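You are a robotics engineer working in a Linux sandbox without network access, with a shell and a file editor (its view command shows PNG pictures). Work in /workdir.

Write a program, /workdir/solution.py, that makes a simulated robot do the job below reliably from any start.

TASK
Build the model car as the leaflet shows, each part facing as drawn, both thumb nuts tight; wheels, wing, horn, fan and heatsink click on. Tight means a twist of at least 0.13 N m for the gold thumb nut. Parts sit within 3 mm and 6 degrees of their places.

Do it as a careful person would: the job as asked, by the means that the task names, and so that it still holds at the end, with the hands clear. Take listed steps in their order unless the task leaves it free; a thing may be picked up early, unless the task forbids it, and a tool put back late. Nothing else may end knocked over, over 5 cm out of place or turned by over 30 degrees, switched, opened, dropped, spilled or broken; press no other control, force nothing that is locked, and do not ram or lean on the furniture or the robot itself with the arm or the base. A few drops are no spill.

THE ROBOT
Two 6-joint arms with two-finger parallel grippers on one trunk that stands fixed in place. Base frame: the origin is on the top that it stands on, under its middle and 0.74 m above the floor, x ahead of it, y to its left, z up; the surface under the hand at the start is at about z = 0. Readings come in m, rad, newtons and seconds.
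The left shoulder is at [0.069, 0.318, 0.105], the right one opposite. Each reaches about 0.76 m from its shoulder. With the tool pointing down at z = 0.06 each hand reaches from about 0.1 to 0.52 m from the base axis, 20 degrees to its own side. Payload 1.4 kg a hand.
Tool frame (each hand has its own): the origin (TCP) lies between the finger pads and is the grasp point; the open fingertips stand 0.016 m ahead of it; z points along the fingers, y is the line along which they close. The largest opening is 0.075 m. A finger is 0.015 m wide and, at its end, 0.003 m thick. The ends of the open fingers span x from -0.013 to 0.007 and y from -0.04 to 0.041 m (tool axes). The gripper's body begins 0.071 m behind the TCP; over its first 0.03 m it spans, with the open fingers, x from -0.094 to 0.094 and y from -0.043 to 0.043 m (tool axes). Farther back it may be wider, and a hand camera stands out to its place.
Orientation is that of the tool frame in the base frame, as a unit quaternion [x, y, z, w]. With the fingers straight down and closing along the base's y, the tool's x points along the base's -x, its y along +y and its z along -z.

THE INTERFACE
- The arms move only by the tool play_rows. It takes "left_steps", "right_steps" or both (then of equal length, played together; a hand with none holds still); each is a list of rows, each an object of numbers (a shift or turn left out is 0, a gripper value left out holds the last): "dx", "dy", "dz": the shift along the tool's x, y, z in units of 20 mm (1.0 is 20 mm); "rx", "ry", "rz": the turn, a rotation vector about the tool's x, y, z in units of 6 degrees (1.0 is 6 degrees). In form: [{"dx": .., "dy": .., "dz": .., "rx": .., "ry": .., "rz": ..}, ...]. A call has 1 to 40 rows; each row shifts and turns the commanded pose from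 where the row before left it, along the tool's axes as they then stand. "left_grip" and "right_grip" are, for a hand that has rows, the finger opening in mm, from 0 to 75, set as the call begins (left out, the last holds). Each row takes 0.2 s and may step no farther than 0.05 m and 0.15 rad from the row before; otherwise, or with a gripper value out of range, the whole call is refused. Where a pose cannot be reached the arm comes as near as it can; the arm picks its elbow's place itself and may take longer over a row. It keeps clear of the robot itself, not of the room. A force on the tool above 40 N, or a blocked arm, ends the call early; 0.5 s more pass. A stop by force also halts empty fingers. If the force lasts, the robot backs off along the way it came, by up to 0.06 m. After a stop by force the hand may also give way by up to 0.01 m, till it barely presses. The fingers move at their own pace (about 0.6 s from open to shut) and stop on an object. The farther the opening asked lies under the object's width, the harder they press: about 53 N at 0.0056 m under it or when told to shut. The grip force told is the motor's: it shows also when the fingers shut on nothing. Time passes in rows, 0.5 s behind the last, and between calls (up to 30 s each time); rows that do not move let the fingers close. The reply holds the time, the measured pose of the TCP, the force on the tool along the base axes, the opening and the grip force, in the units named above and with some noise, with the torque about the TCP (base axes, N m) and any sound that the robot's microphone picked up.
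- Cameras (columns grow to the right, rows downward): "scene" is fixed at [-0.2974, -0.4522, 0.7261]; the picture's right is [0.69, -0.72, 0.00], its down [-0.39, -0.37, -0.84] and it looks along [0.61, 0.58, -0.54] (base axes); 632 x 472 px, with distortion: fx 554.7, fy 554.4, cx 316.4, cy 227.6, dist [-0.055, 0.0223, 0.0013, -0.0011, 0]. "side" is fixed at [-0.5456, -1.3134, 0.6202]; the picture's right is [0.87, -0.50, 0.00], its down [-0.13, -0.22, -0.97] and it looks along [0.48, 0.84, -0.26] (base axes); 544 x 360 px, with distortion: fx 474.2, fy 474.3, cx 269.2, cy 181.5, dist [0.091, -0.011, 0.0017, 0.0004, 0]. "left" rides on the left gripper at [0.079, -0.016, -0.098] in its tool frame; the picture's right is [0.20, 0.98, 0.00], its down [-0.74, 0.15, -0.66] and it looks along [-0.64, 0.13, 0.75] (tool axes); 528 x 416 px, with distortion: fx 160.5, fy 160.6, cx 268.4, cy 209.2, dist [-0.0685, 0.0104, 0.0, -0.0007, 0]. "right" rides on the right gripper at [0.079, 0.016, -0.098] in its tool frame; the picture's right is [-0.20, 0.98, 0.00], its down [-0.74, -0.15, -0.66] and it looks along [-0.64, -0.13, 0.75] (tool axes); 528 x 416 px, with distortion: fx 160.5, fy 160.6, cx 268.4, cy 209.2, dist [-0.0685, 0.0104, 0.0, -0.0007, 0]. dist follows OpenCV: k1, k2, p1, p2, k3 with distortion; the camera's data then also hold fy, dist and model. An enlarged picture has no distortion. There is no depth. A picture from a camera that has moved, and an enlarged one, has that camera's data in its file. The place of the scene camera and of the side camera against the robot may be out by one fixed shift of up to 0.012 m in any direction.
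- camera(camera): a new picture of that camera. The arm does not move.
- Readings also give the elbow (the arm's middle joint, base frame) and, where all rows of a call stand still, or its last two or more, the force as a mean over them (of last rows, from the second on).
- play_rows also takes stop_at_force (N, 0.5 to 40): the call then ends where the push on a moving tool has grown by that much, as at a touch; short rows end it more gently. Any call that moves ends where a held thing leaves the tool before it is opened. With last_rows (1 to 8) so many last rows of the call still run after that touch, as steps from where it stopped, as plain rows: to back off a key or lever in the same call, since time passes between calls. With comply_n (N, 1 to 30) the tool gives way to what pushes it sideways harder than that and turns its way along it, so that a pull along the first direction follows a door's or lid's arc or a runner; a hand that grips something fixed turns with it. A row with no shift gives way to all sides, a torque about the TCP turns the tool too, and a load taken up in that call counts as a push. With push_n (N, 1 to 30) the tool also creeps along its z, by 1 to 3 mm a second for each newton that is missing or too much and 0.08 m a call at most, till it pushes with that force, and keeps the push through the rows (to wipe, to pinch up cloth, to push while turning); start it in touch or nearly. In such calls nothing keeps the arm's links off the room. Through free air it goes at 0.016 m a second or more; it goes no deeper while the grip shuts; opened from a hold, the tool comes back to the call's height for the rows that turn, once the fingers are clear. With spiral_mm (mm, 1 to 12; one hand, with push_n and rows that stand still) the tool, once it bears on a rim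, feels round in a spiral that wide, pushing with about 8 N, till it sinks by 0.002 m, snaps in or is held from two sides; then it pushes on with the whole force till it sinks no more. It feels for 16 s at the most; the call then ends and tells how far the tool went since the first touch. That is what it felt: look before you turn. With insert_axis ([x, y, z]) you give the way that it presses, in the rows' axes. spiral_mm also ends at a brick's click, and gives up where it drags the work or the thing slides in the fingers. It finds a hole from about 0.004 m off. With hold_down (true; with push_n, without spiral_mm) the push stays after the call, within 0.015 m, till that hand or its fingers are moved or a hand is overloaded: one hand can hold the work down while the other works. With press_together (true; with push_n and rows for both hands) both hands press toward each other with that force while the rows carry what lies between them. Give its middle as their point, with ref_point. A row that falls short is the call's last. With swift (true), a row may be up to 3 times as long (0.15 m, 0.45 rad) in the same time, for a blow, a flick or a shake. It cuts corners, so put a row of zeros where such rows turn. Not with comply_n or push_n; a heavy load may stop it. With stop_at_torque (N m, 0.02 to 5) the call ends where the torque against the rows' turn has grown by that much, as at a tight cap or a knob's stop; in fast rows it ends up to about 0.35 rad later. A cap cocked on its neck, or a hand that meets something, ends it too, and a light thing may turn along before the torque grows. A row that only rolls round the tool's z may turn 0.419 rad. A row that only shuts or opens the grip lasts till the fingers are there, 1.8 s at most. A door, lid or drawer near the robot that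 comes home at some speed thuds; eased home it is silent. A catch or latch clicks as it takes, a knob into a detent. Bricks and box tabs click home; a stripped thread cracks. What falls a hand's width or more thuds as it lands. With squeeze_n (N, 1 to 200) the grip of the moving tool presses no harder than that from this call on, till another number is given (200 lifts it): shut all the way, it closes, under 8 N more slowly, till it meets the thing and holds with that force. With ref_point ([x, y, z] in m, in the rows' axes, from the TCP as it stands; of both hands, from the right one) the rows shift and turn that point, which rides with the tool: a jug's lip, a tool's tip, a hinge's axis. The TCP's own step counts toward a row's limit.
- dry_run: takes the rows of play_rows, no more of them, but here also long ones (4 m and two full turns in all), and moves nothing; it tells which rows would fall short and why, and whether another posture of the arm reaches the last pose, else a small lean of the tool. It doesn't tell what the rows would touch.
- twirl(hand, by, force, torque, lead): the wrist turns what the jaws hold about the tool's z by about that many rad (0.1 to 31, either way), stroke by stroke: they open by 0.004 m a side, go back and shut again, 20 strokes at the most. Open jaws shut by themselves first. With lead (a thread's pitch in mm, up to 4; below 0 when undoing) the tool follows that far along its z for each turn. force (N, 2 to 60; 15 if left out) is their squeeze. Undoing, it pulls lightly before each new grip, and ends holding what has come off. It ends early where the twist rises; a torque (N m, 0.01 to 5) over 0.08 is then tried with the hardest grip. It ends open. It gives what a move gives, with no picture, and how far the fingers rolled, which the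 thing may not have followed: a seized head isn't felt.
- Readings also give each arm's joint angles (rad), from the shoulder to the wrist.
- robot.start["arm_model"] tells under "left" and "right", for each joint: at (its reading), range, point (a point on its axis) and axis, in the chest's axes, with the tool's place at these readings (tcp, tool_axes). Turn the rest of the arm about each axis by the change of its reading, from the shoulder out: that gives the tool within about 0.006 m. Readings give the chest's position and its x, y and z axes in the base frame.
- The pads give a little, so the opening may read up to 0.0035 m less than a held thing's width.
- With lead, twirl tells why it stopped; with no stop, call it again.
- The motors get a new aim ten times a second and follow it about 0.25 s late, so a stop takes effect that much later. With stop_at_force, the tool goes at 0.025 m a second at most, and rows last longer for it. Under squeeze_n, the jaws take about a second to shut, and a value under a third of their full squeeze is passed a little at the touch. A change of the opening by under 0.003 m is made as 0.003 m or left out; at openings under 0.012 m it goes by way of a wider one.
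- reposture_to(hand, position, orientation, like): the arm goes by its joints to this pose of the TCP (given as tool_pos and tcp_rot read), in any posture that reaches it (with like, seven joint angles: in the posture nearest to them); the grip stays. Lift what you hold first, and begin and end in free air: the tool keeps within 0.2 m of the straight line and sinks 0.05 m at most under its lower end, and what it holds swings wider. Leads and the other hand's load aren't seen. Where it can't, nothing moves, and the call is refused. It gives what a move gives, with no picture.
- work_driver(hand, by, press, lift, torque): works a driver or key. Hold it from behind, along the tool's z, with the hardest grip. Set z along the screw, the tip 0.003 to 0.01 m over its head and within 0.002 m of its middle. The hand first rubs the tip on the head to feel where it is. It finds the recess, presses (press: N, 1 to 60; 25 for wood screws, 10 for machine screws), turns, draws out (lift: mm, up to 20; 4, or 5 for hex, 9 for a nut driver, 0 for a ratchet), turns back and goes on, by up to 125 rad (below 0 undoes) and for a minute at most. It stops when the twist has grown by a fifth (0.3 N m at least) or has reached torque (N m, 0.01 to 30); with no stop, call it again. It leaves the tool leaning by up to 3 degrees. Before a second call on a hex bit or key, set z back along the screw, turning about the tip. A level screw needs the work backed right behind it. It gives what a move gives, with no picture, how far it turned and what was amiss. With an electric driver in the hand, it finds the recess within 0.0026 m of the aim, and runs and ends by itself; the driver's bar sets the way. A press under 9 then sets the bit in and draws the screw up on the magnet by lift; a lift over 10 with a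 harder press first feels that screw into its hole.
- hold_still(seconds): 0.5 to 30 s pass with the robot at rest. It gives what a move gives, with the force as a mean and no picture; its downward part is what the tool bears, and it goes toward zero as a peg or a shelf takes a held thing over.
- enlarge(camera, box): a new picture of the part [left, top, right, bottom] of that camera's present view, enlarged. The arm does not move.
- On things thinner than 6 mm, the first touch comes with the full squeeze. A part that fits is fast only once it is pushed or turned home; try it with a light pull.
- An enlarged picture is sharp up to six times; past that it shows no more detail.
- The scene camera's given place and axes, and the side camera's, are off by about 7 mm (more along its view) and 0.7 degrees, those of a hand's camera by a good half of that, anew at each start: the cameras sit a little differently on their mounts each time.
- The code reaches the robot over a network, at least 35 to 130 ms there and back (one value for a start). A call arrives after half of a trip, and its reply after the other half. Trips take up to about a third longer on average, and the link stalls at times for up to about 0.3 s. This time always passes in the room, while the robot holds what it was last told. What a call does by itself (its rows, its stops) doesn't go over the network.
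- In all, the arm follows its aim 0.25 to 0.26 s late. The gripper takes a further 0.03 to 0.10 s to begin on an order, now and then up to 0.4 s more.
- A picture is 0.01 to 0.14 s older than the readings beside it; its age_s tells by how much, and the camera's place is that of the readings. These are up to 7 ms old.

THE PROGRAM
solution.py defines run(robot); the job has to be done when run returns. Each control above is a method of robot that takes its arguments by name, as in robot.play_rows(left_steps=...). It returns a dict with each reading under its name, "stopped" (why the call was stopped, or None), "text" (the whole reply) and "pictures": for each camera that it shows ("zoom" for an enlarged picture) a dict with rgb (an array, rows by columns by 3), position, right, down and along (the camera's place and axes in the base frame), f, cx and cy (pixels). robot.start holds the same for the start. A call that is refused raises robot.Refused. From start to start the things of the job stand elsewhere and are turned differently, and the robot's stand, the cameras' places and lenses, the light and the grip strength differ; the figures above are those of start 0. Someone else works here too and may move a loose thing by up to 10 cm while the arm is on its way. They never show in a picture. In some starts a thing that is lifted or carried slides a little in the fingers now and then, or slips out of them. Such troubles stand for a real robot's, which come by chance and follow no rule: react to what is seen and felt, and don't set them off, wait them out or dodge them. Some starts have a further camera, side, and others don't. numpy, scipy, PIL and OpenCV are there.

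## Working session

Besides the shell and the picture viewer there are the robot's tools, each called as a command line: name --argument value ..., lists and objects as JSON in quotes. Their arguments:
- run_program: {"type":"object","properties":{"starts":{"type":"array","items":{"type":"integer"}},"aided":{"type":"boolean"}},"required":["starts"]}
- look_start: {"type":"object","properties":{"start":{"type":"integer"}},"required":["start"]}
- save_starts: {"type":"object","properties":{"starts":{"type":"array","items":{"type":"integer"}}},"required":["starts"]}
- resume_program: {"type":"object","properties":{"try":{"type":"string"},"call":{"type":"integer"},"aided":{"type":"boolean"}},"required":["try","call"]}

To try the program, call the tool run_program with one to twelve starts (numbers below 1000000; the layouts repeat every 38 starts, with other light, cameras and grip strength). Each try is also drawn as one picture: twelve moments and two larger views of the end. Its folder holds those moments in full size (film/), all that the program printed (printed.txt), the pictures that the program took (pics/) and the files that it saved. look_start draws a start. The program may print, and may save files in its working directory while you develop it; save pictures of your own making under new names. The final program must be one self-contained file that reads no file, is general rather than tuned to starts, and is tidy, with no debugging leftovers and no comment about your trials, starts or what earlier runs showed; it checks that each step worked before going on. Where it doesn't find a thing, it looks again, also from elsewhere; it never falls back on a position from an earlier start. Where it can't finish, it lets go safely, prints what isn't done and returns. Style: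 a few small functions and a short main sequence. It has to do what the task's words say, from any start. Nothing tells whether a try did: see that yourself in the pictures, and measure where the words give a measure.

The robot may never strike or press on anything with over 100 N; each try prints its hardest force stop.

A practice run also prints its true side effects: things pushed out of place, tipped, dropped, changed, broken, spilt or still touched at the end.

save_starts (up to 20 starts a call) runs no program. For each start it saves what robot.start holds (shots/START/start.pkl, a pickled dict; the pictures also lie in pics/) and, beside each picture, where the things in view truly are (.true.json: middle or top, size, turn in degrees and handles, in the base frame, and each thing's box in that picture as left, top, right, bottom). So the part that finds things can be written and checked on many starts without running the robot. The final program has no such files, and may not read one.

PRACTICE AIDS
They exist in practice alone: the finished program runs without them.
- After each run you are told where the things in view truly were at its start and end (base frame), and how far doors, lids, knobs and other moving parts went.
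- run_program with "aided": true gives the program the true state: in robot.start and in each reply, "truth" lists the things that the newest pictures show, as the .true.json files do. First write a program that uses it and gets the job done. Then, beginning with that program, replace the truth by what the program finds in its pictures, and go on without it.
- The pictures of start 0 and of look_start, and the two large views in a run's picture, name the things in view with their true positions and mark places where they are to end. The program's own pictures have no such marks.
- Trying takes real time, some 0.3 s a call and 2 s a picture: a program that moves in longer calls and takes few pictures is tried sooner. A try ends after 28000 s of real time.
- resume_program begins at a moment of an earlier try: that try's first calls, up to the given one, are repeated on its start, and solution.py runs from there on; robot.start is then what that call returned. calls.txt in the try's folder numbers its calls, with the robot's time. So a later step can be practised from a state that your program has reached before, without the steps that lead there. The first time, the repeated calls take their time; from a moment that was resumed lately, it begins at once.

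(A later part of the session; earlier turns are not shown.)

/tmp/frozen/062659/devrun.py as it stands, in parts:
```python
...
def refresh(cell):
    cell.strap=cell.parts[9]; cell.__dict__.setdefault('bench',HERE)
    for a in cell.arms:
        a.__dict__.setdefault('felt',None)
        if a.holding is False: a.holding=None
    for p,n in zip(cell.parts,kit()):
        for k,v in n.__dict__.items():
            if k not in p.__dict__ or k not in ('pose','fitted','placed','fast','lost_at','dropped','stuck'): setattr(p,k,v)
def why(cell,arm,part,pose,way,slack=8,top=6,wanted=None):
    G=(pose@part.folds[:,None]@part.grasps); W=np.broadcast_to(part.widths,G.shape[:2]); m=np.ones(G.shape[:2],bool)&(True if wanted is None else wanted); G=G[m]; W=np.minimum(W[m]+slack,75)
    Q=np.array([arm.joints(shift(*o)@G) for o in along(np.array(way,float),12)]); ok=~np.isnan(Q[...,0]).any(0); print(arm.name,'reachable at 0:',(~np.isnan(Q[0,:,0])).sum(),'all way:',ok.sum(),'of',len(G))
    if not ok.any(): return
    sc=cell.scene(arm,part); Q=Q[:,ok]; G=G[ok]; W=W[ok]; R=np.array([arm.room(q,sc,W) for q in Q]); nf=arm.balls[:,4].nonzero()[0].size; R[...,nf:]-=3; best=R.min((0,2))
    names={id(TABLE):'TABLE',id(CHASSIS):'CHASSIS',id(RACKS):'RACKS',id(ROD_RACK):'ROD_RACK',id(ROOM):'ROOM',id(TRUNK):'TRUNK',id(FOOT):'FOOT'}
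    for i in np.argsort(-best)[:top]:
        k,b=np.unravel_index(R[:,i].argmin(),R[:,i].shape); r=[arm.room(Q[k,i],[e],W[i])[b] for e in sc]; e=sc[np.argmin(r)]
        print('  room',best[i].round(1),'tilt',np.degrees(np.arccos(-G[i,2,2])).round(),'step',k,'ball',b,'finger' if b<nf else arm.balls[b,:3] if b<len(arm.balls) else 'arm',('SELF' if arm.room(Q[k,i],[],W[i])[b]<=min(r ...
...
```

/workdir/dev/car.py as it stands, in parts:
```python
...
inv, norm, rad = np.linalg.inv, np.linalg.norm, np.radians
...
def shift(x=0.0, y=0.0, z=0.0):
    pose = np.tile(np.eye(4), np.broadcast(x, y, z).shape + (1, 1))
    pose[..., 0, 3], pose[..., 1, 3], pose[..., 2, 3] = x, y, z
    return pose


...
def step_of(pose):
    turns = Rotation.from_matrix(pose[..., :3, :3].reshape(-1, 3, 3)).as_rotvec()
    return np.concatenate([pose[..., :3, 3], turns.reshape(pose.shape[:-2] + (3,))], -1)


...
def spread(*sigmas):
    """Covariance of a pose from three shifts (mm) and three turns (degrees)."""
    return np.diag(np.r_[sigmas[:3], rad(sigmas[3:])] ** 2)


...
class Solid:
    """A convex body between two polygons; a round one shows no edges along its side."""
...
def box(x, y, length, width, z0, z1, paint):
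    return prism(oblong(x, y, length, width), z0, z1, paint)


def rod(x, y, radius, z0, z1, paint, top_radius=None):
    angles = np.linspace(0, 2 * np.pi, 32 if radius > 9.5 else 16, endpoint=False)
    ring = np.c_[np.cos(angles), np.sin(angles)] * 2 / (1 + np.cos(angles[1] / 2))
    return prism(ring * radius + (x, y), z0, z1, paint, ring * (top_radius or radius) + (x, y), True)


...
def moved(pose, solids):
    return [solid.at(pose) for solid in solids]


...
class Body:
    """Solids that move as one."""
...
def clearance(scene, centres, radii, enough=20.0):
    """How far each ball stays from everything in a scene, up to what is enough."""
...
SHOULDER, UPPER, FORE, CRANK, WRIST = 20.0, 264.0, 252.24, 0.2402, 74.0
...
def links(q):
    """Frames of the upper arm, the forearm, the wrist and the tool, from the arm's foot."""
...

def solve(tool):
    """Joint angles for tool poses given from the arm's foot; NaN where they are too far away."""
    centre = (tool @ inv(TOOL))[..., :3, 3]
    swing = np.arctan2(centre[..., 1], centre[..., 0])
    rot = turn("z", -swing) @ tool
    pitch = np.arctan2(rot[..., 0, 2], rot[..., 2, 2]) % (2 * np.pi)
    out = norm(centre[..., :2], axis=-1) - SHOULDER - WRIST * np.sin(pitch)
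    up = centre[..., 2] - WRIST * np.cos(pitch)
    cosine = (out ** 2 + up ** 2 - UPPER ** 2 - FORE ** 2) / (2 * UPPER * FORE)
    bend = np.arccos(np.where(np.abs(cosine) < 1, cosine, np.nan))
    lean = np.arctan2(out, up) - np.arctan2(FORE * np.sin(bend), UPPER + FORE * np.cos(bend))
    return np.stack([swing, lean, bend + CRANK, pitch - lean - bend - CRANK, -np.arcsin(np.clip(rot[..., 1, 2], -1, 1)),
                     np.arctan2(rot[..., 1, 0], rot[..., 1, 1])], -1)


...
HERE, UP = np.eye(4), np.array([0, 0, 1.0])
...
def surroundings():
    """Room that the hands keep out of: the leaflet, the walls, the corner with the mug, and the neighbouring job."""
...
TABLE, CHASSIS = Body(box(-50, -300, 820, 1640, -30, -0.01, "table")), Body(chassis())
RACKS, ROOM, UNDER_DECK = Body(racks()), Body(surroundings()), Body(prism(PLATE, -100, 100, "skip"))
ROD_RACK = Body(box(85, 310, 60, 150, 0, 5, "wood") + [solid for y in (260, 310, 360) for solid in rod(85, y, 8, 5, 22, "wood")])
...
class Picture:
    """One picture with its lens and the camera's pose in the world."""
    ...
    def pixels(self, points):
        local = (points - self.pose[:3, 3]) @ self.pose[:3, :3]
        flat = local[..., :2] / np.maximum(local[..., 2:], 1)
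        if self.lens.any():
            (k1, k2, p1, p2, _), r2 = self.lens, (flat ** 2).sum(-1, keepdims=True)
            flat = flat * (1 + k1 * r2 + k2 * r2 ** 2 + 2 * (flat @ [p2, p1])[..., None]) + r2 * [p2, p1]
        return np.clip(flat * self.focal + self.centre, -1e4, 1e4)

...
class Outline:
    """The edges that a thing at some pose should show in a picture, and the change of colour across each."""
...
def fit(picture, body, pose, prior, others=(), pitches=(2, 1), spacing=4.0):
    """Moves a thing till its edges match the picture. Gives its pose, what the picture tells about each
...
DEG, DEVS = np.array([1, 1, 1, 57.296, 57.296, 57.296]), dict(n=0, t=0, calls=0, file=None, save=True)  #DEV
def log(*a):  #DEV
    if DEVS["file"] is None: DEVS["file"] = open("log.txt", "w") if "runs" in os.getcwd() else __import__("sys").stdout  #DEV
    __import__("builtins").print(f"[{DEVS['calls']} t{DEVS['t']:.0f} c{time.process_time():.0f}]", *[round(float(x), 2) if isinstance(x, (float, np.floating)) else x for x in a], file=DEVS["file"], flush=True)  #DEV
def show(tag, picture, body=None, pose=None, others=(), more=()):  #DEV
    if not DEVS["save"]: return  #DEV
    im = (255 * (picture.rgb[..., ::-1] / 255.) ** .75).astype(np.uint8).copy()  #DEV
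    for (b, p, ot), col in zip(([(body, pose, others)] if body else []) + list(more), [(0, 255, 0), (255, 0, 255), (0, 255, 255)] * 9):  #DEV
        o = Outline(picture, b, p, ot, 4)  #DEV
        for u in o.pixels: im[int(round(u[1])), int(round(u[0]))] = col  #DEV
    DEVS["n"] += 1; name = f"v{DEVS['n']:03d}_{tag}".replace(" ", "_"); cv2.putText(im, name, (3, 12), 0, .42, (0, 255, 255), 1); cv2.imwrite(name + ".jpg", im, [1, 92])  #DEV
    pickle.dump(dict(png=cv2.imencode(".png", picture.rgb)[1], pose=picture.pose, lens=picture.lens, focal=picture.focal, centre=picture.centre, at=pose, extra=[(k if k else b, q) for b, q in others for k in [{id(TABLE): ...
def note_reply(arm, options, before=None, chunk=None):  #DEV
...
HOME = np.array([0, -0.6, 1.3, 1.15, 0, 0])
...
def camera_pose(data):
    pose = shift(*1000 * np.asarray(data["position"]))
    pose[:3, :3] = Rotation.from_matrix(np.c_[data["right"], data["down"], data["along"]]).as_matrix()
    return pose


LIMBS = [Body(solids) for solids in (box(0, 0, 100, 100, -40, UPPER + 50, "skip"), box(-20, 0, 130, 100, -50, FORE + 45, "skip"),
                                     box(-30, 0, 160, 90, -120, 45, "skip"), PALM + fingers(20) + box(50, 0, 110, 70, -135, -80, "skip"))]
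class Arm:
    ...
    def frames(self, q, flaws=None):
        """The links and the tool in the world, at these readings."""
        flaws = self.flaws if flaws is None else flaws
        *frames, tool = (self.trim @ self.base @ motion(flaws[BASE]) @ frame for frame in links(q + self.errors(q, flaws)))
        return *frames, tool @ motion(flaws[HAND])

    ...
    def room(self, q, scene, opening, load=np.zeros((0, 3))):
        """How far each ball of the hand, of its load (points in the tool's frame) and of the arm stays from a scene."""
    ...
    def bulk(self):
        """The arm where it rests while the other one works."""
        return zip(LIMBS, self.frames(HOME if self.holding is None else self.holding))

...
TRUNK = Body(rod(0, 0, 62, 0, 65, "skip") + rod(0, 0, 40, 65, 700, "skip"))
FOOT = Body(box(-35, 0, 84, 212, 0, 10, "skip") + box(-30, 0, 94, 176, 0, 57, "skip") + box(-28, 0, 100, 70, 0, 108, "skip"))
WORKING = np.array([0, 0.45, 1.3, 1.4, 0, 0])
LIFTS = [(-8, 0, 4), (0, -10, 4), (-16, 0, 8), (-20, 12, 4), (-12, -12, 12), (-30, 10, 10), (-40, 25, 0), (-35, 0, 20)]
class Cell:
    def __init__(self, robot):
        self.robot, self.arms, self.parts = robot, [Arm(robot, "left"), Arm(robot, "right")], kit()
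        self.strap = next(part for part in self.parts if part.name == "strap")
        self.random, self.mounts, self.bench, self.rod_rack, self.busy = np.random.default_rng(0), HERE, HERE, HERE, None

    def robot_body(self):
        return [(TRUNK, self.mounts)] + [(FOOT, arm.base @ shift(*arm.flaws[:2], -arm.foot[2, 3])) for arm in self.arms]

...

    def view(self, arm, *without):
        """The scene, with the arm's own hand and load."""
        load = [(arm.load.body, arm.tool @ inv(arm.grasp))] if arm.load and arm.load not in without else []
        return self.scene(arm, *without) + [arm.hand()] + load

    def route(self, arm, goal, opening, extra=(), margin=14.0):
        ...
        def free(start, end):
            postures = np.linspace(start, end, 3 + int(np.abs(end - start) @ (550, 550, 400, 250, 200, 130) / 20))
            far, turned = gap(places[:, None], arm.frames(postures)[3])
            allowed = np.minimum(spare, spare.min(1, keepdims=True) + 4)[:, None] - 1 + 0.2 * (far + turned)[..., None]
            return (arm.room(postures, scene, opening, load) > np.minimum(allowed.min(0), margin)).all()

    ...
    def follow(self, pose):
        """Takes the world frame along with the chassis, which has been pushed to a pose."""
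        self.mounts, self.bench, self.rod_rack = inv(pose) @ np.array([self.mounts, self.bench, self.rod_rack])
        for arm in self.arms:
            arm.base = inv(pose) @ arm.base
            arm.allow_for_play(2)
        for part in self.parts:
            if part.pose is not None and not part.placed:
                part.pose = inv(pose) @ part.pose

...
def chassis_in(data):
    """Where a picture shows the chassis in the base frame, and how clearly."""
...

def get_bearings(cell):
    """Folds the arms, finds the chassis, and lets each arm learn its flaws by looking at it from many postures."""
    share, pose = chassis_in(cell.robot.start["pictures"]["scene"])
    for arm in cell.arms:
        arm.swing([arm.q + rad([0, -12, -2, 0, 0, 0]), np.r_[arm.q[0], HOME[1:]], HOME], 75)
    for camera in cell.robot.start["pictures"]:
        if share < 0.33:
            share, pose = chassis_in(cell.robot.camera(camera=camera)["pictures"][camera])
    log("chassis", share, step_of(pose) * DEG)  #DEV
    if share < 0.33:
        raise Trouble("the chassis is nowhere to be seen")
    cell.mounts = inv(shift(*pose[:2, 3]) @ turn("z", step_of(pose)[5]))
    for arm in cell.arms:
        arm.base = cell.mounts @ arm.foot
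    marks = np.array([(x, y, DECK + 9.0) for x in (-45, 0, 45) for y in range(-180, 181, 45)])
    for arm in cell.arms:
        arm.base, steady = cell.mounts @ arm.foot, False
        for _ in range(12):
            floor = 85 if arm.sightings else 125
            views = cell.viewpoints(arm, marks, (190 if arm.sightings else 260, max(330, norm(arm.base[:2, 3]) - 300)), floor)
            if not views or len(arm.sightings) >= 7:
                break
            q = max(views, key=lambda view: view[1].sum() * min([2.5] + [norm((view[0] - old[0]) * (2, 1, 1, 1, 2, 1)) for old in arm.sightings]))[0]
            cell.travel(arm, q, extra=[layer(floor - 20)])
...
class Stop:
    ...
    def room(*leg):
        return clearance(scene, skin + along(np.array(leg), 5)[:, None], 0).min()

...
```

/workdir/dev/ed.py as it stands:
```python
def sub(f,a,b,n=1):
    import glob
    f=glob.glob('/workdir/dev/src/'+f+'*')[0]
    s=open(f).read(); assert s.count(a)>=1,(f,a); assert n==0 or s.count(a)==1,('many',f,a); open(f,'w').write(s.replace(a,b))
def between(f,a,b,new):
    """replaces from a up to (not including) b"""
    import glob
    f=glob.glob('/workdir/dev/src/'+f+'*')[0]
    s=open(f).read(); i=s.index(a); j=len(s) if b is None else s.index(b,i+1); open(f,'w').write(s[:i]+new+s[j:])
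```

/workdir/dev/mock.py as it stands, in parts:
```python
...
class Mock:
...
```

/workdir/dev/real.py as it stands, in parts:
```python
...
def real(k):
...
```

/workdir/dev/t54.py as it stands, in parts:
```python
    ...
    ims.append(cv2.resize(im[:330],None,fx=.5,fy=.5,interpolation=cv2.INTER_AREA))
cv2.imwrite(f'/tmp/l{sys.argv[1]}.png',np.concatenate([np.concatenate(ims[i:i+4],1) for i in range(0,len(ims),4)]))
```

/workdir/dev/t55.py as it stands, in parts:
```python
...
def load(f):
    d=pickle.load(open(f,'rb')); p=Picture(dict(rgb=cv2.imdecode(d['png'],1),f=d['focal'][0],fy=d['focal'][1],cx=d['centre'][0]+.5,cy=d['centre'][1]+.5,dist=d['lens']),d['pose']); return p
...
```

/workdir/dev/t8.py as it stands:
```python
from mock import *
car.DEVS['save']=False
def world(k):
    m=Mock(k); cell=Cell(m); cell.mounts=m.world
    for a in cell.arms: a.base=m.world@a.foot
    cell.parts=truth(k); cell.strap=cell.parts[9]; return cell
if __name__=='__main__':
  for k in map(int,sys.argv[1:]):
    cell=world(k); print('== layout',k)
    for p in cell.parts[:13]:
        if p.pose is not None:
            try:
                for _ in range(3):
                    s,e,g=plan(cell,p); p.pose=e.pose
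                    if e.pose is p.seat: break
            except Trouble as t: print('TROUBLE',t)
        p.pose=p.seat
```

View /tmp/a.png

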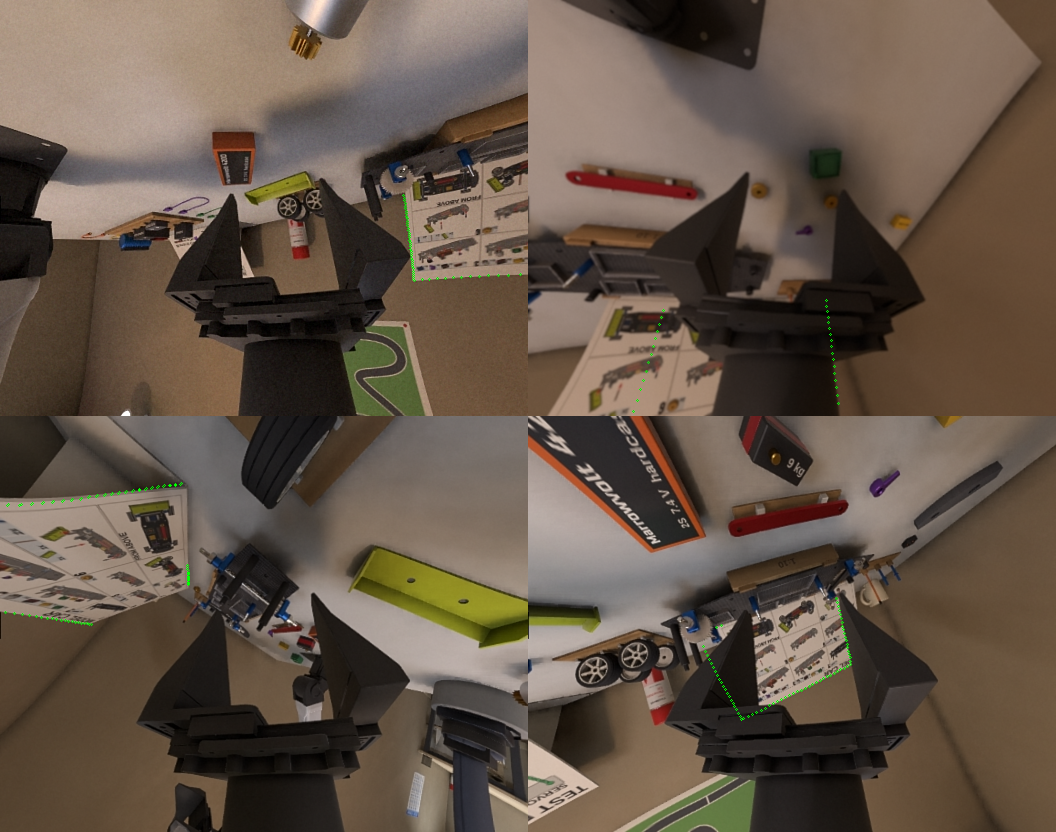

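```bash
cd /workdir/dev; export OMP_NUM_THREADS=1; ls ../runs/050_start245/pics | head -5; cat > t56.py <<'E'
from mock import *
import sys,json,glob
def leaf(x0,x1,h,w): return Body([Solid(np.array([(x0,-w,0),(x0,w,0),(x0+1,w,0),(x0+1,-w,0.)]),np.array([(x1,-w,h),(x1,w,h),(x1+1,w,h),(x1+1,-w,h+0.)]),'any')])
LEAF=leaf(158,287,265,206)
for k in range(int(sys.argv[1]),int(sys.argv[2])):
    st=pickle.load(open(f'/workdir/shots/{k}/start.pkl','rb')); d=st['pictures']['scene']
    share,pose=chassis_in(d)
    p=Picture(d,inv(pose)@camera_pose(d))
    ot=[(TABLE,HERE),(CHASSIS,HERE)]
    _,told,_=fit(p,CHASSIS,HERE,spread(12,12,6,.6,.6,2),ot[:1],(1,))
    C=inv(told+inv(spread(12,12,6,.6,.6,2)))*2; Y=spread(1.5,25,1,.1,.1,.2)
    res=[]
    for y in range(-100,201,25):
        q,_,s=fit(p,LEAF,shift(0,y),C+Y,ot,(3,2,1)); res.append((s,y+(Y@inv(C+Y)@step_of(q@shift(0,-y)))[1],q))
    s,y,q=max(res,key=lambda f:f[0]); 
    res2=[fit(p,LEAF,shift(0,y),spread(3,25,2,.2,.2,.5),ot,(3,2,1)) for y in range(-100,201,25)]
    q2,_,s2=max(res2,key=lambda f:f[2])
    print(k,'%.2f y %.0f'%(s,y),(step_of(q)*DEG).round(0),'| %.2f y %.0f'%(s2,q2[1,3]),'next %.2f'%max(f[2] for f in res2 if abs(f[0][1,3]-q2[1,3])>25),flush=True)
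E
(python3 t56.py 0 20 > /tmp/o1 &  python3 t56.py 20 40 > /tmp/o2; wait); cat /tmp/o1 /tmp/o2 | cut -c1-150
```

```text
000_left.json
000_left.png
000_right.json
000_right.png
000_scene.json
0 0.78 y -8 [ -5. -11.   5.   0.   1.   0.] | 0.72 y -12 next 0.48
1 0.58 y -131 [   4. -128.   -6.    1.    0.    0.] | 0.55 y -126 next 0.48
2 0.66 y 3 [-14.  -9.  22.  -0.   2.  -0.] | 0.54 y -4 next 0.41
3 0.66 y -1 [ 2.  1. -2.  1.  1. -0.] | 0.63 y -2 next 0.39
4 0.62 y -1 [-3. -6. 15.  1.  2. -1.] | 0.55 y -5 next 0.33
5 0.79 y -18 [ -4. -20.   2.  -0.   1.   1.] | 0.78 y -21 next 0.51
6 0.84 y 6 [-9. -5. 17.  0.  3.  0.] | 0.65 y 0 next 0.45
7 0.69 y 99 [  2. 104.  -3.   1.   1.   0.] | 0.65 y 101 next 0.47
8 0.75 y 13 [-20. -11.  21.   0.   2.  -1.] | 0.55 y 3 next 0.41
9 0.77 y -4 [-18. -15.  22.   0.   2.   0.] | 0.64 y -11 next 0.44
10 0.75 y 3 [-6. -3.  6.  0.  1. -0.] | 0.73 y -2 next 0.48
11 0.76 y 1 [-11. -10.  24.   0.   2.  -2.] | 0.70 y -5 next 0.36
12 0.73 y 9 [-13.  16.  22.  -0.   1.   1.] | 0.56 y 16 next 0.38
13 0.76 y -1 [-13. -17.  18.  -1.   2.  -1.] | 0.65 y -7 next 0.49
14 0.78 y -1 [ -7. -17.  30.  -0.   3.  -0.] | 0.68 y -6 next 0.39
15 0.59 y 79 [ 4. 79. -5. -2.  2. -2.] | 0.58 y 22 next 0.49
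16 0.75 y 23 [ 30.  60. -48.   1.   3.   2.] | 0.75 y 25 next 0.58
17 0.88 y 121 [  8. 138. -24.   3.   1.   1.] | 0.68 y 121 next 0.35
18 0.60 y -3 [-1. -5.  0. -2.  1.  1.] | 0.60 y -32 next 0.41
19 0.83 y 23 [-1. 28. -7.  3.  0. -1.] | 0.65 y 18 next 0.49
20 0.86 y 48 [-1. 50. -1.  1.  1.  1.] | 0.75 y 47 next 0.50
21 0.68 y -10 [-12. -31.  38.   0.   1.  -0.] | 0.63 y -15 next 0.39
22 0.79 y 7 [-2.  8.  2.  1.  1.  1.] | 0.69 y 4 next 0.46
23 0.50 y -5 [ 19.  21. -35.   4.   2.   1.] | 0.32 y -3 next 0.31
24 0.55 y 16 [-2. 16.  3.  1.  1. -0.] | 0.53 y 16 next 0.44
25 0.83 y 1 [-9. -7.  9.  0.  1. -0.] | 0.79 y -5 next 0.54
26 0.61 y -9 [-17. -28.  25.  -2.   2.  -0.] | 0.55 y -18 next 0.34
27 0.77 y 18 [ 1. 27. -4.  2.  2.  0.] | 0.59 y 19 next 0.51
28 0.70 y -9 [-14. -21.  18.  -0.   1.  -1.] | 0.63 y -16 next 0.47
29 0.82 y -4 [ 18.  25. -35.   3.   3.   2.] | 0.69 y 4 next 0.51
30 0.70 y -38 [ -1. -38.   2.   0.   1.   1.] | 0.68 y -39 next 0.51
31 0.71 y 82 [ 14.  98. -17.   2.   2.   1.] | 0.60 y 84 next 0.51
32 0.81 y 31 [-16.  10.  22.  -0.   2.  -2.] | 0.56 y 21 next 0.38
33 0.56 y -21 [ 14.  -3. -19.   1.   2.   1.] | 0.51 y -19 next 0.49
34 0.76 y 1 [-16. -11.  20.  -0.   0.  -1.] | 0.66 y -5 next 0.39
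35 0.72 y 1 [ 6.  7. -4.  2.  1. -1.] | 0.72 y 7 next 0.46
36 0.50 y -30 [ -3. -38.   9.   0.  -1.   0.] | 0.51 y 11 next 0.44
37 0.82 y 1 [ 6. -5. 15.  2.  3. -2.] | 0.54 y -7 next 0.38
38 0.85 y -4 [-12. -19.  29.  -0.   3.   0.] | 0.67 y -11 next 0.47
39 0.62 y 18 [ 2. 22. -3.  2.  2. -1.] | 0.49 y 14 next 0.33
```

```bash
cd /workdir/dev; export OMP_NUM_THREADS=1; cat > t57.py <<'E'
from mock import *
import sys,json,glob
def sheet(y0,y1,paint,t=0): return along_x_(y0,y1,paint,t)
def slab(y0,y1,paint,more=0):
    return [Solid(*(np.array([(158-more,y,-more),(160+more,y,-more),(289+more,y,265+more),(287-more,y,265+more)],float) for y in (y0,y1)),paint)]
SHEET=Body(slab(-206,206,'white')+slab(-165,165,'skip',8)+box(403,0,100,2400,0,900,'deck'))
SHEET=Body(slab(-206,206,'white')+slab(-165,165,'skip',8)); WALL=Body(box(403,0,100,2400,0,900,'deck'))
ims=[]
for k in range(int(sys.argv[1]),int(sys.argv[2])):
    m=Mock(k); d=m.start['pictures']['scene']
    share,pose=chassis_in(d)
    p=Picture(d,inv(pose)@camera_pose(d))
    ot=[(TABLE,HERE),(CHASSIS,HERE),(WALL,HERE)]+[e for a in m.arms.values() for e in zip(LIMBS,a.frames(a.q))]
    res2=[fit(p,SHEET,shift(0,y),spread(4,25,4,.4,.4,.6),ot,(3,2,1),2) for y in range(-100,201,20)]
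    q2,_,s2=max(res2,key=lambda f:f[2])
    print(k,'%.2f y %.0f'%(s2,q2[1,3]),'next %.2f'%max(f[2] for f in res2 if abs(f[0][1,3]-q2[1,3])>25),len(Outline(p,SHEET,q2,ot,2).pixels),flush=True)
    im=cv2.resize(np.ascontiguousarray(d['rgb'][...,::-1]),None,fx=2,fy=2)
    row=[]
    for c,b in ((265,420,50),Body(ROOM.solids[3:5])),((292,-422,100),Body(ROOM.solids[5:6])):
        for u in Outline(p,b,HERE,[],3).pixels: cv2.circle(im,tuple((2*u+.5).round().astype(int)),0,(0,255,0))
        u=(2*p.pixels(np.array(c,float))).astype(int)+300; row.append((255*(np.pad(im,((300,300),(300,300),(0,0)))[max(0,u[1]-75):,max(0,u[0]-60):][:150,:120]/255)**.7).astype(np.uint8))
    row=[r if r.shape==(150,120,3) else np.zeros((150,120,3),np.uint8) for r in row]
    row=np.concatenate(row,1); cv2.putText(row,str(k),(3,14),0,.5,(0,255,255),1); ims.append(row)
cv2.imwrite(f'/tmp/l{sys.argv[1]}.png',np.concatenate([np.concatenate(ims[i:i+5],1) for i in range(0,len(ims),5)]))
E
(python3 t57.py 0 20 > /tmp/o1 &  python3 t57.py 20 40 > /tmp/o2; wait); cat /tmp/o1 /tmp/o2 | cut -c1-150 | paste - - ; python3 -c "
import cv2,numpy as np
a=np.concatenate([cv2.imread('/tmp/l0.png'),cv2.imread('/tmp/l20.png')],0); cv2.imwrite('/tmp/a.png',a); print(a.shape)"
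```

```text
0 0.86 y -9 next 0.34 236	1 0.83 y 19 next 0.42 94
2 0.81 y 0 next 0.36 91	3 0.81 y 6 next 0.25 108
4 0.79 y -2 next 0.27 187	5 0.93 y -15 next 0.45 165
6 0.81 y -1 next 0.41 153	7 0.89 y 123 next 0.71 68
8 0.93 y 9 next 0.39 173	9 0.78 y -11 next 0.37 226
10 0.95 y 7 next 0.39 99	11 0.84 y -4 next 0.29 213
12 0.93 y 13 next 0.27 166	13 0.92 y -7 next 0.42 163
14 0.88 y -5 next 0.33 179	15 0.91 y 61 next 0.71 63
16 0.87 y 29 next 0.47 62	17 0.85 y 127 next 0.24 195
18 0.82 y -13 next 0.43 89	19 0.85 y 20 next 0.45 164
20 0.87 y 49 next 0.29 193	21 0.78 y -17 next 0.32 154
22 0.88 y 8 next 0.31 204	23 0.52 y -19 next 0.36 67
24 0.80 y 22 next 0.43 102	25 0.89 y -4 next 0.39 231
26 0.90 y -14 next 0.33 161	27 0.97 y 27 next 0.48 145
28 0.84 y -11 next 0.36 146	29 0.85 y 4 next 0.37 212
30 0.76 y -43 next 0.31 231	31 0.90 y 95 next 0.34 53
32 0.87 y 28 next 0.28 247	33 0.85 y 3 next 0.45 51
34 0.80 y -6 next 0.26 209	35 0.71 y 2 next 0.43 100
36 0.80 y 18 next 0.54 71	37 0.84 y -3 next 0.53 208
38 0.85 y -11 next 0.31 260	39 0.80 y 25 next 0.41 113
(1200, 1200, 3)
```

View /tmp/a.png

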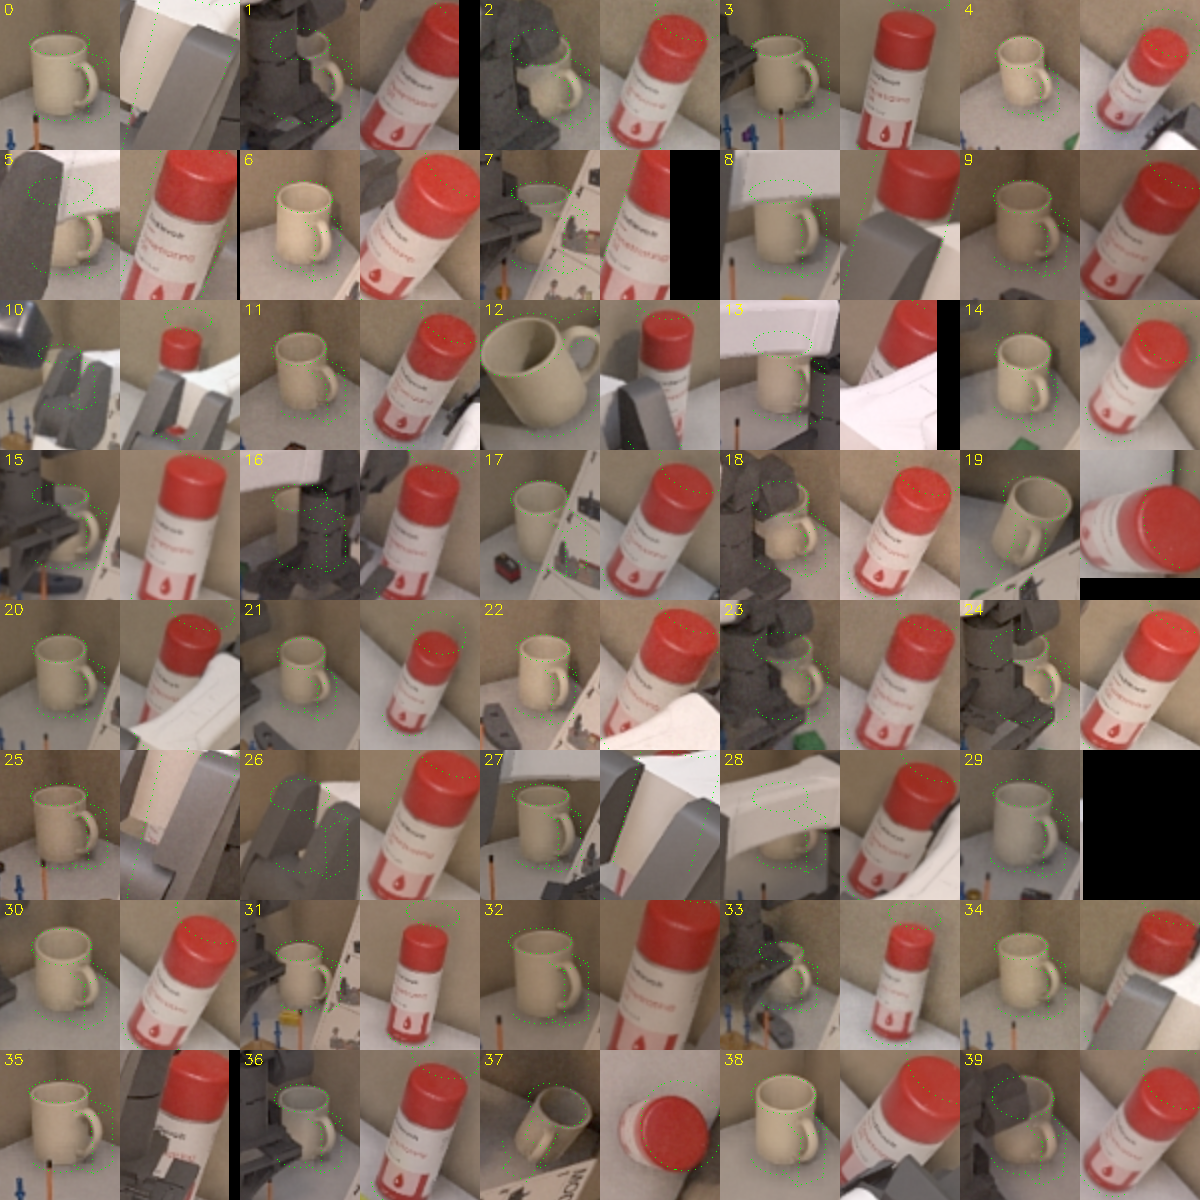

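```bash
cd /workdir/dev; export OMP_NUM_THREADS=1; cp -r src src_053; cat ed.py; cat t39.py; python3 - <<'E'
from ed import *
between('30','def surroundings():','TABLE, CHASSIS =','''def surroundings():
    """Room that the hands keep out of: the walls, the mug, the can, and the neighbouring job."""
    return (box(403, 0, 100, 2400, 0, 900, "deck") + box(0, 560, 1400, 100, 0, 900, "any")
            + rod(265, 420, 42, 0, 102, "any") + box(265, 365, 40, 45, 10, 92, "any") + rod(292, -422, 36, 0, 205, "any")
            + box(-20, -600, 200, 160, 0, 12, "any") + box(-10, -850, 230, 380, 0, 90, "any") + box(240, -850, 240, 440, 0, 330, "any"))


def easel(front, foot, top, half, paint):
    """A stretch of the leaflet's slant, with all that lies behind it up to some depth at its foot and at its top."""
    return [Solid(*(np.array([(front, y, 0), (foot, y, 0), (top, y, 266), (front + 130, y, 266)]) for y in (-half, half)), paint)]


LEAFLET, LEAFLET_ENDS = Body(easel(156, 353, 353, 213, "any")), Body(easel(158, 160, 290, 206, "white") + moved(
    np.diag([1, 1, 1.06, 1]) @ shift(z=-8), easel(140, 175, 305, 165, "skip")))
''')
E
grep -n "ROOM" src/*.py | cut -c1-170
```

```text
def sub(f,a,b,n=1):
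    import glob
    f=glob.glob('/workdir/dev/src/'+f+'*')[0]
    s=open(f).read(); assert s.count(a)>=1,(f,a); assert n==0 or s.count(a)==1,('many',f,a); open(f,'w').write(s.replace(a,b))
def between(f,a,b,new):
    """replaces from a up to (not including) b"""
    import glob
    f=glob.glob('/workdir/dev/src/'+f+'*')[0]
    s=open(f).read(); i=s.index(a); j=len(s) if b is None else s.index(b,i+1); open(f,'w').write(s[:i]+new+s[j:])
from t35 import *
import t35
def fm(cell,p,aside):
    s,e=plan(cell,p,aside); out.append(f'{p.name[:4]}>'+('' if e.seated else 'T')+(f'k{abs(s.skew)*57.3:.0f}' if s.skew else '')+(f'w{norm(s.way[1][:2]):.0f}' if len(s.way)>2 else '')+('^' if s.steep else '')); p.pose=e.pose
    if e.seated:
        p.fitted=p.placed=True; p.pose=p.seat
        if len(s.way)==2 and not s.steep: out.pop()
car.move=fm
for k in (map(int,sys.argv[1:]) if ':' not in sys.argv[1] else range(*map(int,sys.argv[1].split(':')))):
    t=time.time(); t35.out=out=[]; cell=real(k)
    for p in cell.parts:
        if p.pose is None: p.fitted=True; out.append(p.name[:4]+'?')
    for p in cell.parts:
        if not install(cell,p): out.append('FAIL_'+p.name); p.pose=p.seat; p.fitted=p.placed=True
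    print(k,round(time.time()-t),*out,flush=True)
src/30_models.py:52:RACKS, ROOM, UNDER_DECK = Body(racks()), Body(surroundings()), Body(prism(PLATE, -100, 100, "skip"))
src/45_dev.py:14:    pickle.dump(dict(png=cv2.imencode(".png", picture.rgb)[1], pose=picture.pose, lens=picture.lens, focal=picture.focal, centre=picture.centre, at=pose,
src/60_cell.py:22:        return [(TABLE, HERE), (CHASSIS, HERE), (RACKS, self.bench), (ROD_RACK, self.rod_rack), (ROOM, self.bench), *self.robot_body(), *other.bulk(), *
src/70_survey.py:140:    points = points[clearance([(CHASSIS, HERE), (RACKS, HERE), (ROD_RACK, HERE), (ROOM, HERE), *cell.robot_body()], points, 0) > 2]
src/80_plan.py:5:ELBOW_ROOM = Body(rod(0, 0, 160, -50, 50, "skip"))  # kept free round a part that is stuck
src/80_plan.py:211:    taken += [(ELBOW_ROOM, other.pose) for other in cell.parts if other.stuck and other is not part and not other.placed and other.pose is not None]
```

```bash
cd /workdir/dev; export OMP_NUM_THREADS=1; python3 - <<'E'
from ed import *
between('30','def surroundings():','TABLE, CHASSIS =','''def surroundings():
    """Room that the hands keep out of: the walls, the mug, the can, and the neighbouring job."""
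    return (box(403, 0, 100, 2400, 0, 900, "any") + box(0, 560, 1400, 100, 0, 900, "any")
            + rod(265, 420, 42, 0, 102, "any") + box(265, 365, 40, 45, 10, 92, "any") + rod(292, -422, 36, 0, 205, "any")
            + box(-20, -600, 200, 160, 0, 12, "any") + box(-10, -850, 230, 380, 0, 90, "any") + box(240, -850, 240, 440, 0, 330, "any"))


def along_y(outline, half, paint):
    return [Solid(*(np.insert(outline, 1, y, axis=1) for y in (-half, half)), paint)]


LEAFLET = Body(along_y([(156, 0), (353, 0), (353, 267), (287, 267)], 212, "any"))
LEAFLET_ENDS = Body(along_y([(158, 0), (160, 0), (289, 265), (287, 265)], 206, "white")
                    + along_y([(150, -8), (168, -8), (297, 273), (279, 273)], 165, "skip"))
''')
sub('60','self.random, self.mounts, self.bench, self.rod_rack, self.busy = np.random.default_rng(0), HERE, HERE, HERE, None',
 'self.mounts = self.bench = self.rod_rack = self.leaflet = HERE\n        self.random, self.busy = np.random.default_rng(0), None')
between('60','    def robot_body(self):','    def view(','''    def fixtures(self):
        feet = [(FOOT, arm.base @ shift(*arm.flaws[:2], -arm.foot[2, 3])) for arm in self.arms]
        return [(TABLE, HERE), (CHASSIS, HERE), (RACKS, self.bench), (ROD_RACK, self.rod_rack), (ROOM, self.bench), (LEAFLET, self.leaflet),
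                (TRUNK, self.mounts), *feet]

    def scene(self, arm, *without):
        """Everything that an arm could run into or that could be in its view, but these parts."""
        parts = [(part.body, part.pose) for part in self.parts if part.pose is not None and part not in without and part is not arm.load]
        return [*self.fixtures(), *self.arms[arm is self.arms[0]].bulk(), *parts]

''')
sub('60','self.mounts, self.bench, self.rod_rack = inv(pose) @ np.array([self.mounts, self.bench, self.rod_rack])',
 'self.mounts, self.bench, self.rod_rack, self.leaflet = inv(pose) @ np.array([self.mounts, self.bench, self.rod_rack, self.leaflet])')
sub('70','clearance([(CHASSIS, HERE), (RACKS, HERE), (ROD_RACK, HERE), (ROOM, HERE), *cell.robot_body()], points, 0)','clearance(cell.fixtures()[1:], points, 0)')
sub('60','''def get_bearings(cell):''','''def find_leaflet(cell, chassis):
    """The leaflet may stand anywhere along the wall; only its ends tell where."""
    others = [(TABLE, HERE), (CHASSIS, HERE), (Body(box(403, 0, 100, 2400, 0, 900, "deck")), HERE), *cell.arms[0].bulk(), *cell.arms[1].bulk()]
    best = 0, 0
    for camera in "scene", "side":
        if best[0] < 0.6 and camera in cell.robot.start["pictures"]:
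            data = cell.robot.camera(camera=camera)["pictures"][camera]
            picture = Picture(data, inv(chassis) @ camera_pose(data))
            fits = [fit(picture, LEAFLET_ENDS, shift(0, y), spread(4, 25, 4, 0.4, 0.4, 0.6), others, (3, 2, 1), 2) for y in range(-140, 201, 20)]
            best = max(best, *((share, pose[1, 3]) for pose, _, share in fits))
            log("leaflet", camera, np.array(best), max(s for q, _, s in fits if abs(q[1, 3] - best[1]) > 25)); show("leaflet", picture, LEAFLET_ENDS, shift(0, best[1]), others)  #DEV
    cell.leaflet = shift(0, best[1])


def get_bearings(cell):''')
sub('60','''        arm.base = cell.mounts @ arm.foot
    marks =''','''        arm.base = cell.mounts @ arm.foot
    find_leaflet(cell, pose)
    marks =''')
sub('45',"id(ROOM): 'ROOM'}","id(ROOM): 'ROOM', id(LEAFLET): 'LEAFLET'}")
# keep the wrist ahead of the swing axis
sub('60','''            return (arm.room(postures, scene, opening, load) > np.minimum(allowed.min(0), margin)).all()''',
'''            return (outreach(postures).min() > min(45, outreach(ends).min() - 1)
                    and (arm.room(postures, scene, opening, load) > np.minimum(allowed.min(0), margin)).all())''')
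sub('20','''def solve(tool):''','''def outreach(q):
    """How far the wrist lies ahead of the arm's upright axis; close to that axis the swing isn't determined."""
    return SHOULDER + np.sin(np.cumsum(q[..., 1:4], -1) - (0, CRANK, 0)) @ (UPPER, FORE, WRIST)


def solve(tool):''')
E
sed -i "s/cell.__dict__.setdefault('bench',HERE)/cell.__dict__.setdefault('bench',HERE); cell.__dict__.setdefault('leaflet',HERE)/" devrun.py; sed -i "s/id(ROOM):'ROOM',/id(ROOM):'ROOM',id(LEAFLET):'LEAFLET',/" devrun.py; grep -n "robot_body" *.py src/*.py | grep -v "^car.py" | cut -c1-100; python3 build.py; cat t35.py; python3 -c "
from car import *
print(outreach(HOME), [outreach(HOME+np.r_[0,rad(l),0,0]).round() for l in LIFTS], outreach(WORKING), norm(links(WORKING)[2][:2,3]))"
```

```text
t41.py:16:            a=cell.arms[r['arm']=='right']; q=last=r['q']; s=a.room(q,[],20); t=a.room(q,c
# pre-pass simulation with ideal execution
from real import *
import time
car.log=lambda *a:None
def fake_move(cell,p,aside):
    s,e=plan(cell,p,aside); out.append(f'{p.name[:4]}>'+(f'k{abs(s.skew)*57.3:.0f}' if s.skew else '')+(f'w{norm(s.way[1][:2]):.0f}' if len(s.way)>2 else '')); p.pose=e.pose
def fake_drag(cell,p,push,*a): out.append(f'{p.name[:4]}:drag{p.middle[:2].round()}{push[:2].round()}'); p.next=shift(*push)@p.pose
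def fake_rake(cell,p,push,s,e): out.append(f"{p.name[:4]}:rake{p.middle[:2].round()}{push[:2].round()}ax{abs(e.pose[2,1]):.1f},{abs(e.pose[:3,1]@unit(push)):.1f}"); p.next=shift(*push)@p.pose
def fake_survey(cell,w,near=None):
    for p in w: p.pose=p.__dict__.pop('next',p.last)
_l=Part.lose
def lose(s,pl): s.last=s.pose; _l(s,pl)
Part.lose=lose
car.move=fake_move; car.drag=fake_drag; car.rake=fake_rake; car.survey=fake_survey; car.recover=lambda c:None
car.print=lambda t:str(t) and out.append('!!'+str(t).replace('no grasp takes the ','').replace(' to its seat',''))
car.checkpoint=lambda *a:None
if __name__=='__main__':
 for k in (map(int,sys.argv[1:]) if ':' not in sys.argv[1] else range(*map(int,sys.argv[1].split(':')))):
    t=time.time(); out=[]; cell=real(k)
    for p in cell.parts:
        if p.slot is None and p.pose is not None: persist(cell,p,True)
    print(k,round(time.time()-t),*out,'LEFT',[p.name for p in cell.parts if p.slot is None and p.pose is not None and hemmed_in(cell,p)],flush=True)
54.00501624914237 [np.float64(-6.0), np.float64(15.0), np.float64(-65.0), np.float64(-43.0), np.float64(-87.0), np.float64(-117.0), np.float64(-111.0), np.float64(-191.0)] 385.9796741634784 385.97967416347836
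```

```bash
cd /workdir/dev; export OMP_NUM_THREADS=1; cat real.py | head -30
```

```text
"""Layouts with the truth, filled up with what surveys found."""
from t8 import *
import glob,os
def real(k):
    cell=world(k); f=f'/tmp/lay{k}.pkl'
    if not os.path.exists(f):
        found=[]
        for g in sorted(glob.glob('/workdir/runs/*/ck*survey.pkl'),reverse=True):
            if int(g.split('_start')[1].split('/')[0].split('_')[0])%38==k:
                try: found+=[(p.name,p.pose) for p in pickle.load(open(g,'rb')).parts if p.pose is not None and p.slot is None]
                except Exception as e: pass
        pickle.dump(found,open(f,'wb'))
    found=pickle.load(open(f,'rb'))
    for p in cell.parts:
        if p.pose is None:
            for n,q in found:
                if n==p.name and all(o.pose is None or o.name!=n or gap(o.pose,q)[0]>25 for o in cell.parts): p.pose=shift(*q[:2,3])@turn('z',np.arctan2(q[1,0],q[0,0])); break
    if k==12: cell.parts[5].pose=shift(31,133)@turn('z',.6)
    cell.busy=cell.arms[0]; return cell
if __name__=='__main__':
  car.log=lambda *a:None
  for k in range(*map(int,sys.argv[1].split(':'))):
    cell=real(k); out=[]
    for p in cell.parts:
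        if p.slot is not None: continue
        if p.pose is None: out.append(p.name[:4]+'?'); continue
        if hemmed_in(cell,p):
            c0=grasp_cost(cell,p); p.find_grasps(SKEWS if len(p.folds)<5 else [0],3); c=grasp_cost(cell,p); p.find_grasps([0],12)
            if c>16: out.append(f'{p.name[:4]}({p.middle[0]:.0f},{p.middle[1]:.0f},{np.degrees(np.arctan2(p.pose[1,0],p.pose[0,0])):.0f}) {c:.0f}')
    print(k,chassis_at(k),*out,flush=True)
```

```bash
cd /workdir/dev; export OMP_NUM_THREADS=1; python3 - <<'E'
s=open('real.py').read()
s=s.replace("    cell.busy=cell.arms[0]; return cell","    cell.leaflet=shift(0,LEAF[k]); cell.busy=cell.arms[0]; return cell").replace("def real(k):","LEAF=[-9,22,0,3,-2,-17,0,105,8,-9,4,-2,12,-5,-4,70,26,122,-10,20,47,-14,7,-15,19,-3,-13,22,-12,2,-40,88,27,-10,-3,3,15,-2]\ndef real(k):")
open('real.py','w').write(s)
E
(timeout 500 python3 t39.py 17 7 31 16 1 32 > /tmp/o1 2>&1 & timeout 500 python3 t39.py 20 15 30 27 19 24 > /tmp/o2 2>&1; wait); cat /tmp/o1 /tmp/o2 | cut -c1-400
```

```text
17 29 bump>T serv:rake[195. 418.][-20. -35.]ax1.0,0.0 heat>T
7 157 rece:rake[-27. 167.][21. 77.]ax0.0,0.4 wing>T batt>T moto>T serv>T horn:rake[-77. -43.][ -0. -60.]ax0.9,0.4 horn>Tk30 heat:rake[  40. -156.][ 30. -52.]ax0.0,0.4 heat>T thum>T thum>T
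31 81 rece>Tk30 horn>T wing>T thum:rake[ -26. -140.][ -31. -116.]ax0.0,0.0 bump>Tw10 thum>T
16 18 bump>T
1 20 bump>Tk30 horn>T thum>T wing>T
32 19 rece>w40 moto>T batt>T fan>w10 horn>T thum>T
20 28 thum>T thum:rake[255. 283.][-77.  21.]ax0.9,0.4 thum>T wing>T
15 28 moto>T bump>T thum>Tw20
30 50 heat>Tk15w50 moto>T thum:rake[ -52. -125.][-50. -87.]ax0.0,0.4 bump>T
27 21 fan:rake[213. 274.][-35.  20.]ax0.9,0.4 bump>Tk30 moto>T
19 118 spee>T^ thum>T horn:rake[ 26. 104.][20.  0.]ax0.3,1.0 !!the hands can't get at the horn thum:rake[ 22. 153.][-26.  97.]ax0.0,0.4 thum>T horn:rake[ 46. 104.][-140.    0.]ax0.0,0.4 horn>Tw10 wing>T
24 27 horn:rake[ 72. 104.][-31. 116.]ax0.3,1.0 heat:rake[ 208. -245.][-116.   31.]ax0.6,0.8
```

```bash
cd /workdir/dev; export OMP_NUM_THREADS=1; cat t48.py; python3 t48.py 2>&1 | cut -c1-220 | tail -90
```

```text
import glob,re,sys
for f in sorted(glob.glob('/workdir/runs/04[5-9]*/log.txt')+glob.glob('/workdir/runs/05*/log.txt')):
    part=None; seq=[]; pushed=None; out=[]
    for l in open(f):
        m=re.search(r'plan (\w+)',l)
        if m: part=m.group(1)
        if part!=sys.argv[1]: continue
        if ' pushed ' in l: pushed=[float(x) for x in re.findall(r'-?\d+\.\d*',l.split('pushed')[1])]; seq=[]
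        m=re.search(r'bore (\d+) moved \[(.*?)\]',l)
        if m: seq.append((int(m.group(1)),[float(x) for x in m.group(2).split()]))
        if 'snap' in l: seq.append('SNAP')
        if 'FITTED' in l or 'INSPECT' in l or 'TROUBLE' in l:
            if pushed and seq:
                k=seq.index('SNAP') if 'SNAP' in seq else None
                s=[x for x in seq if x!='SNAP']
                F=s[k][0] if k is not None and k<len(s) else ('late' if k is not None else 'NONE')
                at=[x for x in s if x[0]==17]
                if F not in (13,17) or len(sys.argv)>2: print(f.split('/')[3][-12:],F,pushed,'at17',at[0][1] if at else '', 'last',s[-1] if s else '')
                else: out.append(F)
            pushed=None; seq=[]
Traceback (most recent call last):
  File "/workdir/dev/t48.py", line 7, in <module>
    if part!=sys.argv[1]: continue
             ~~~~~~~~^^^
IndexError: list index out of range
```

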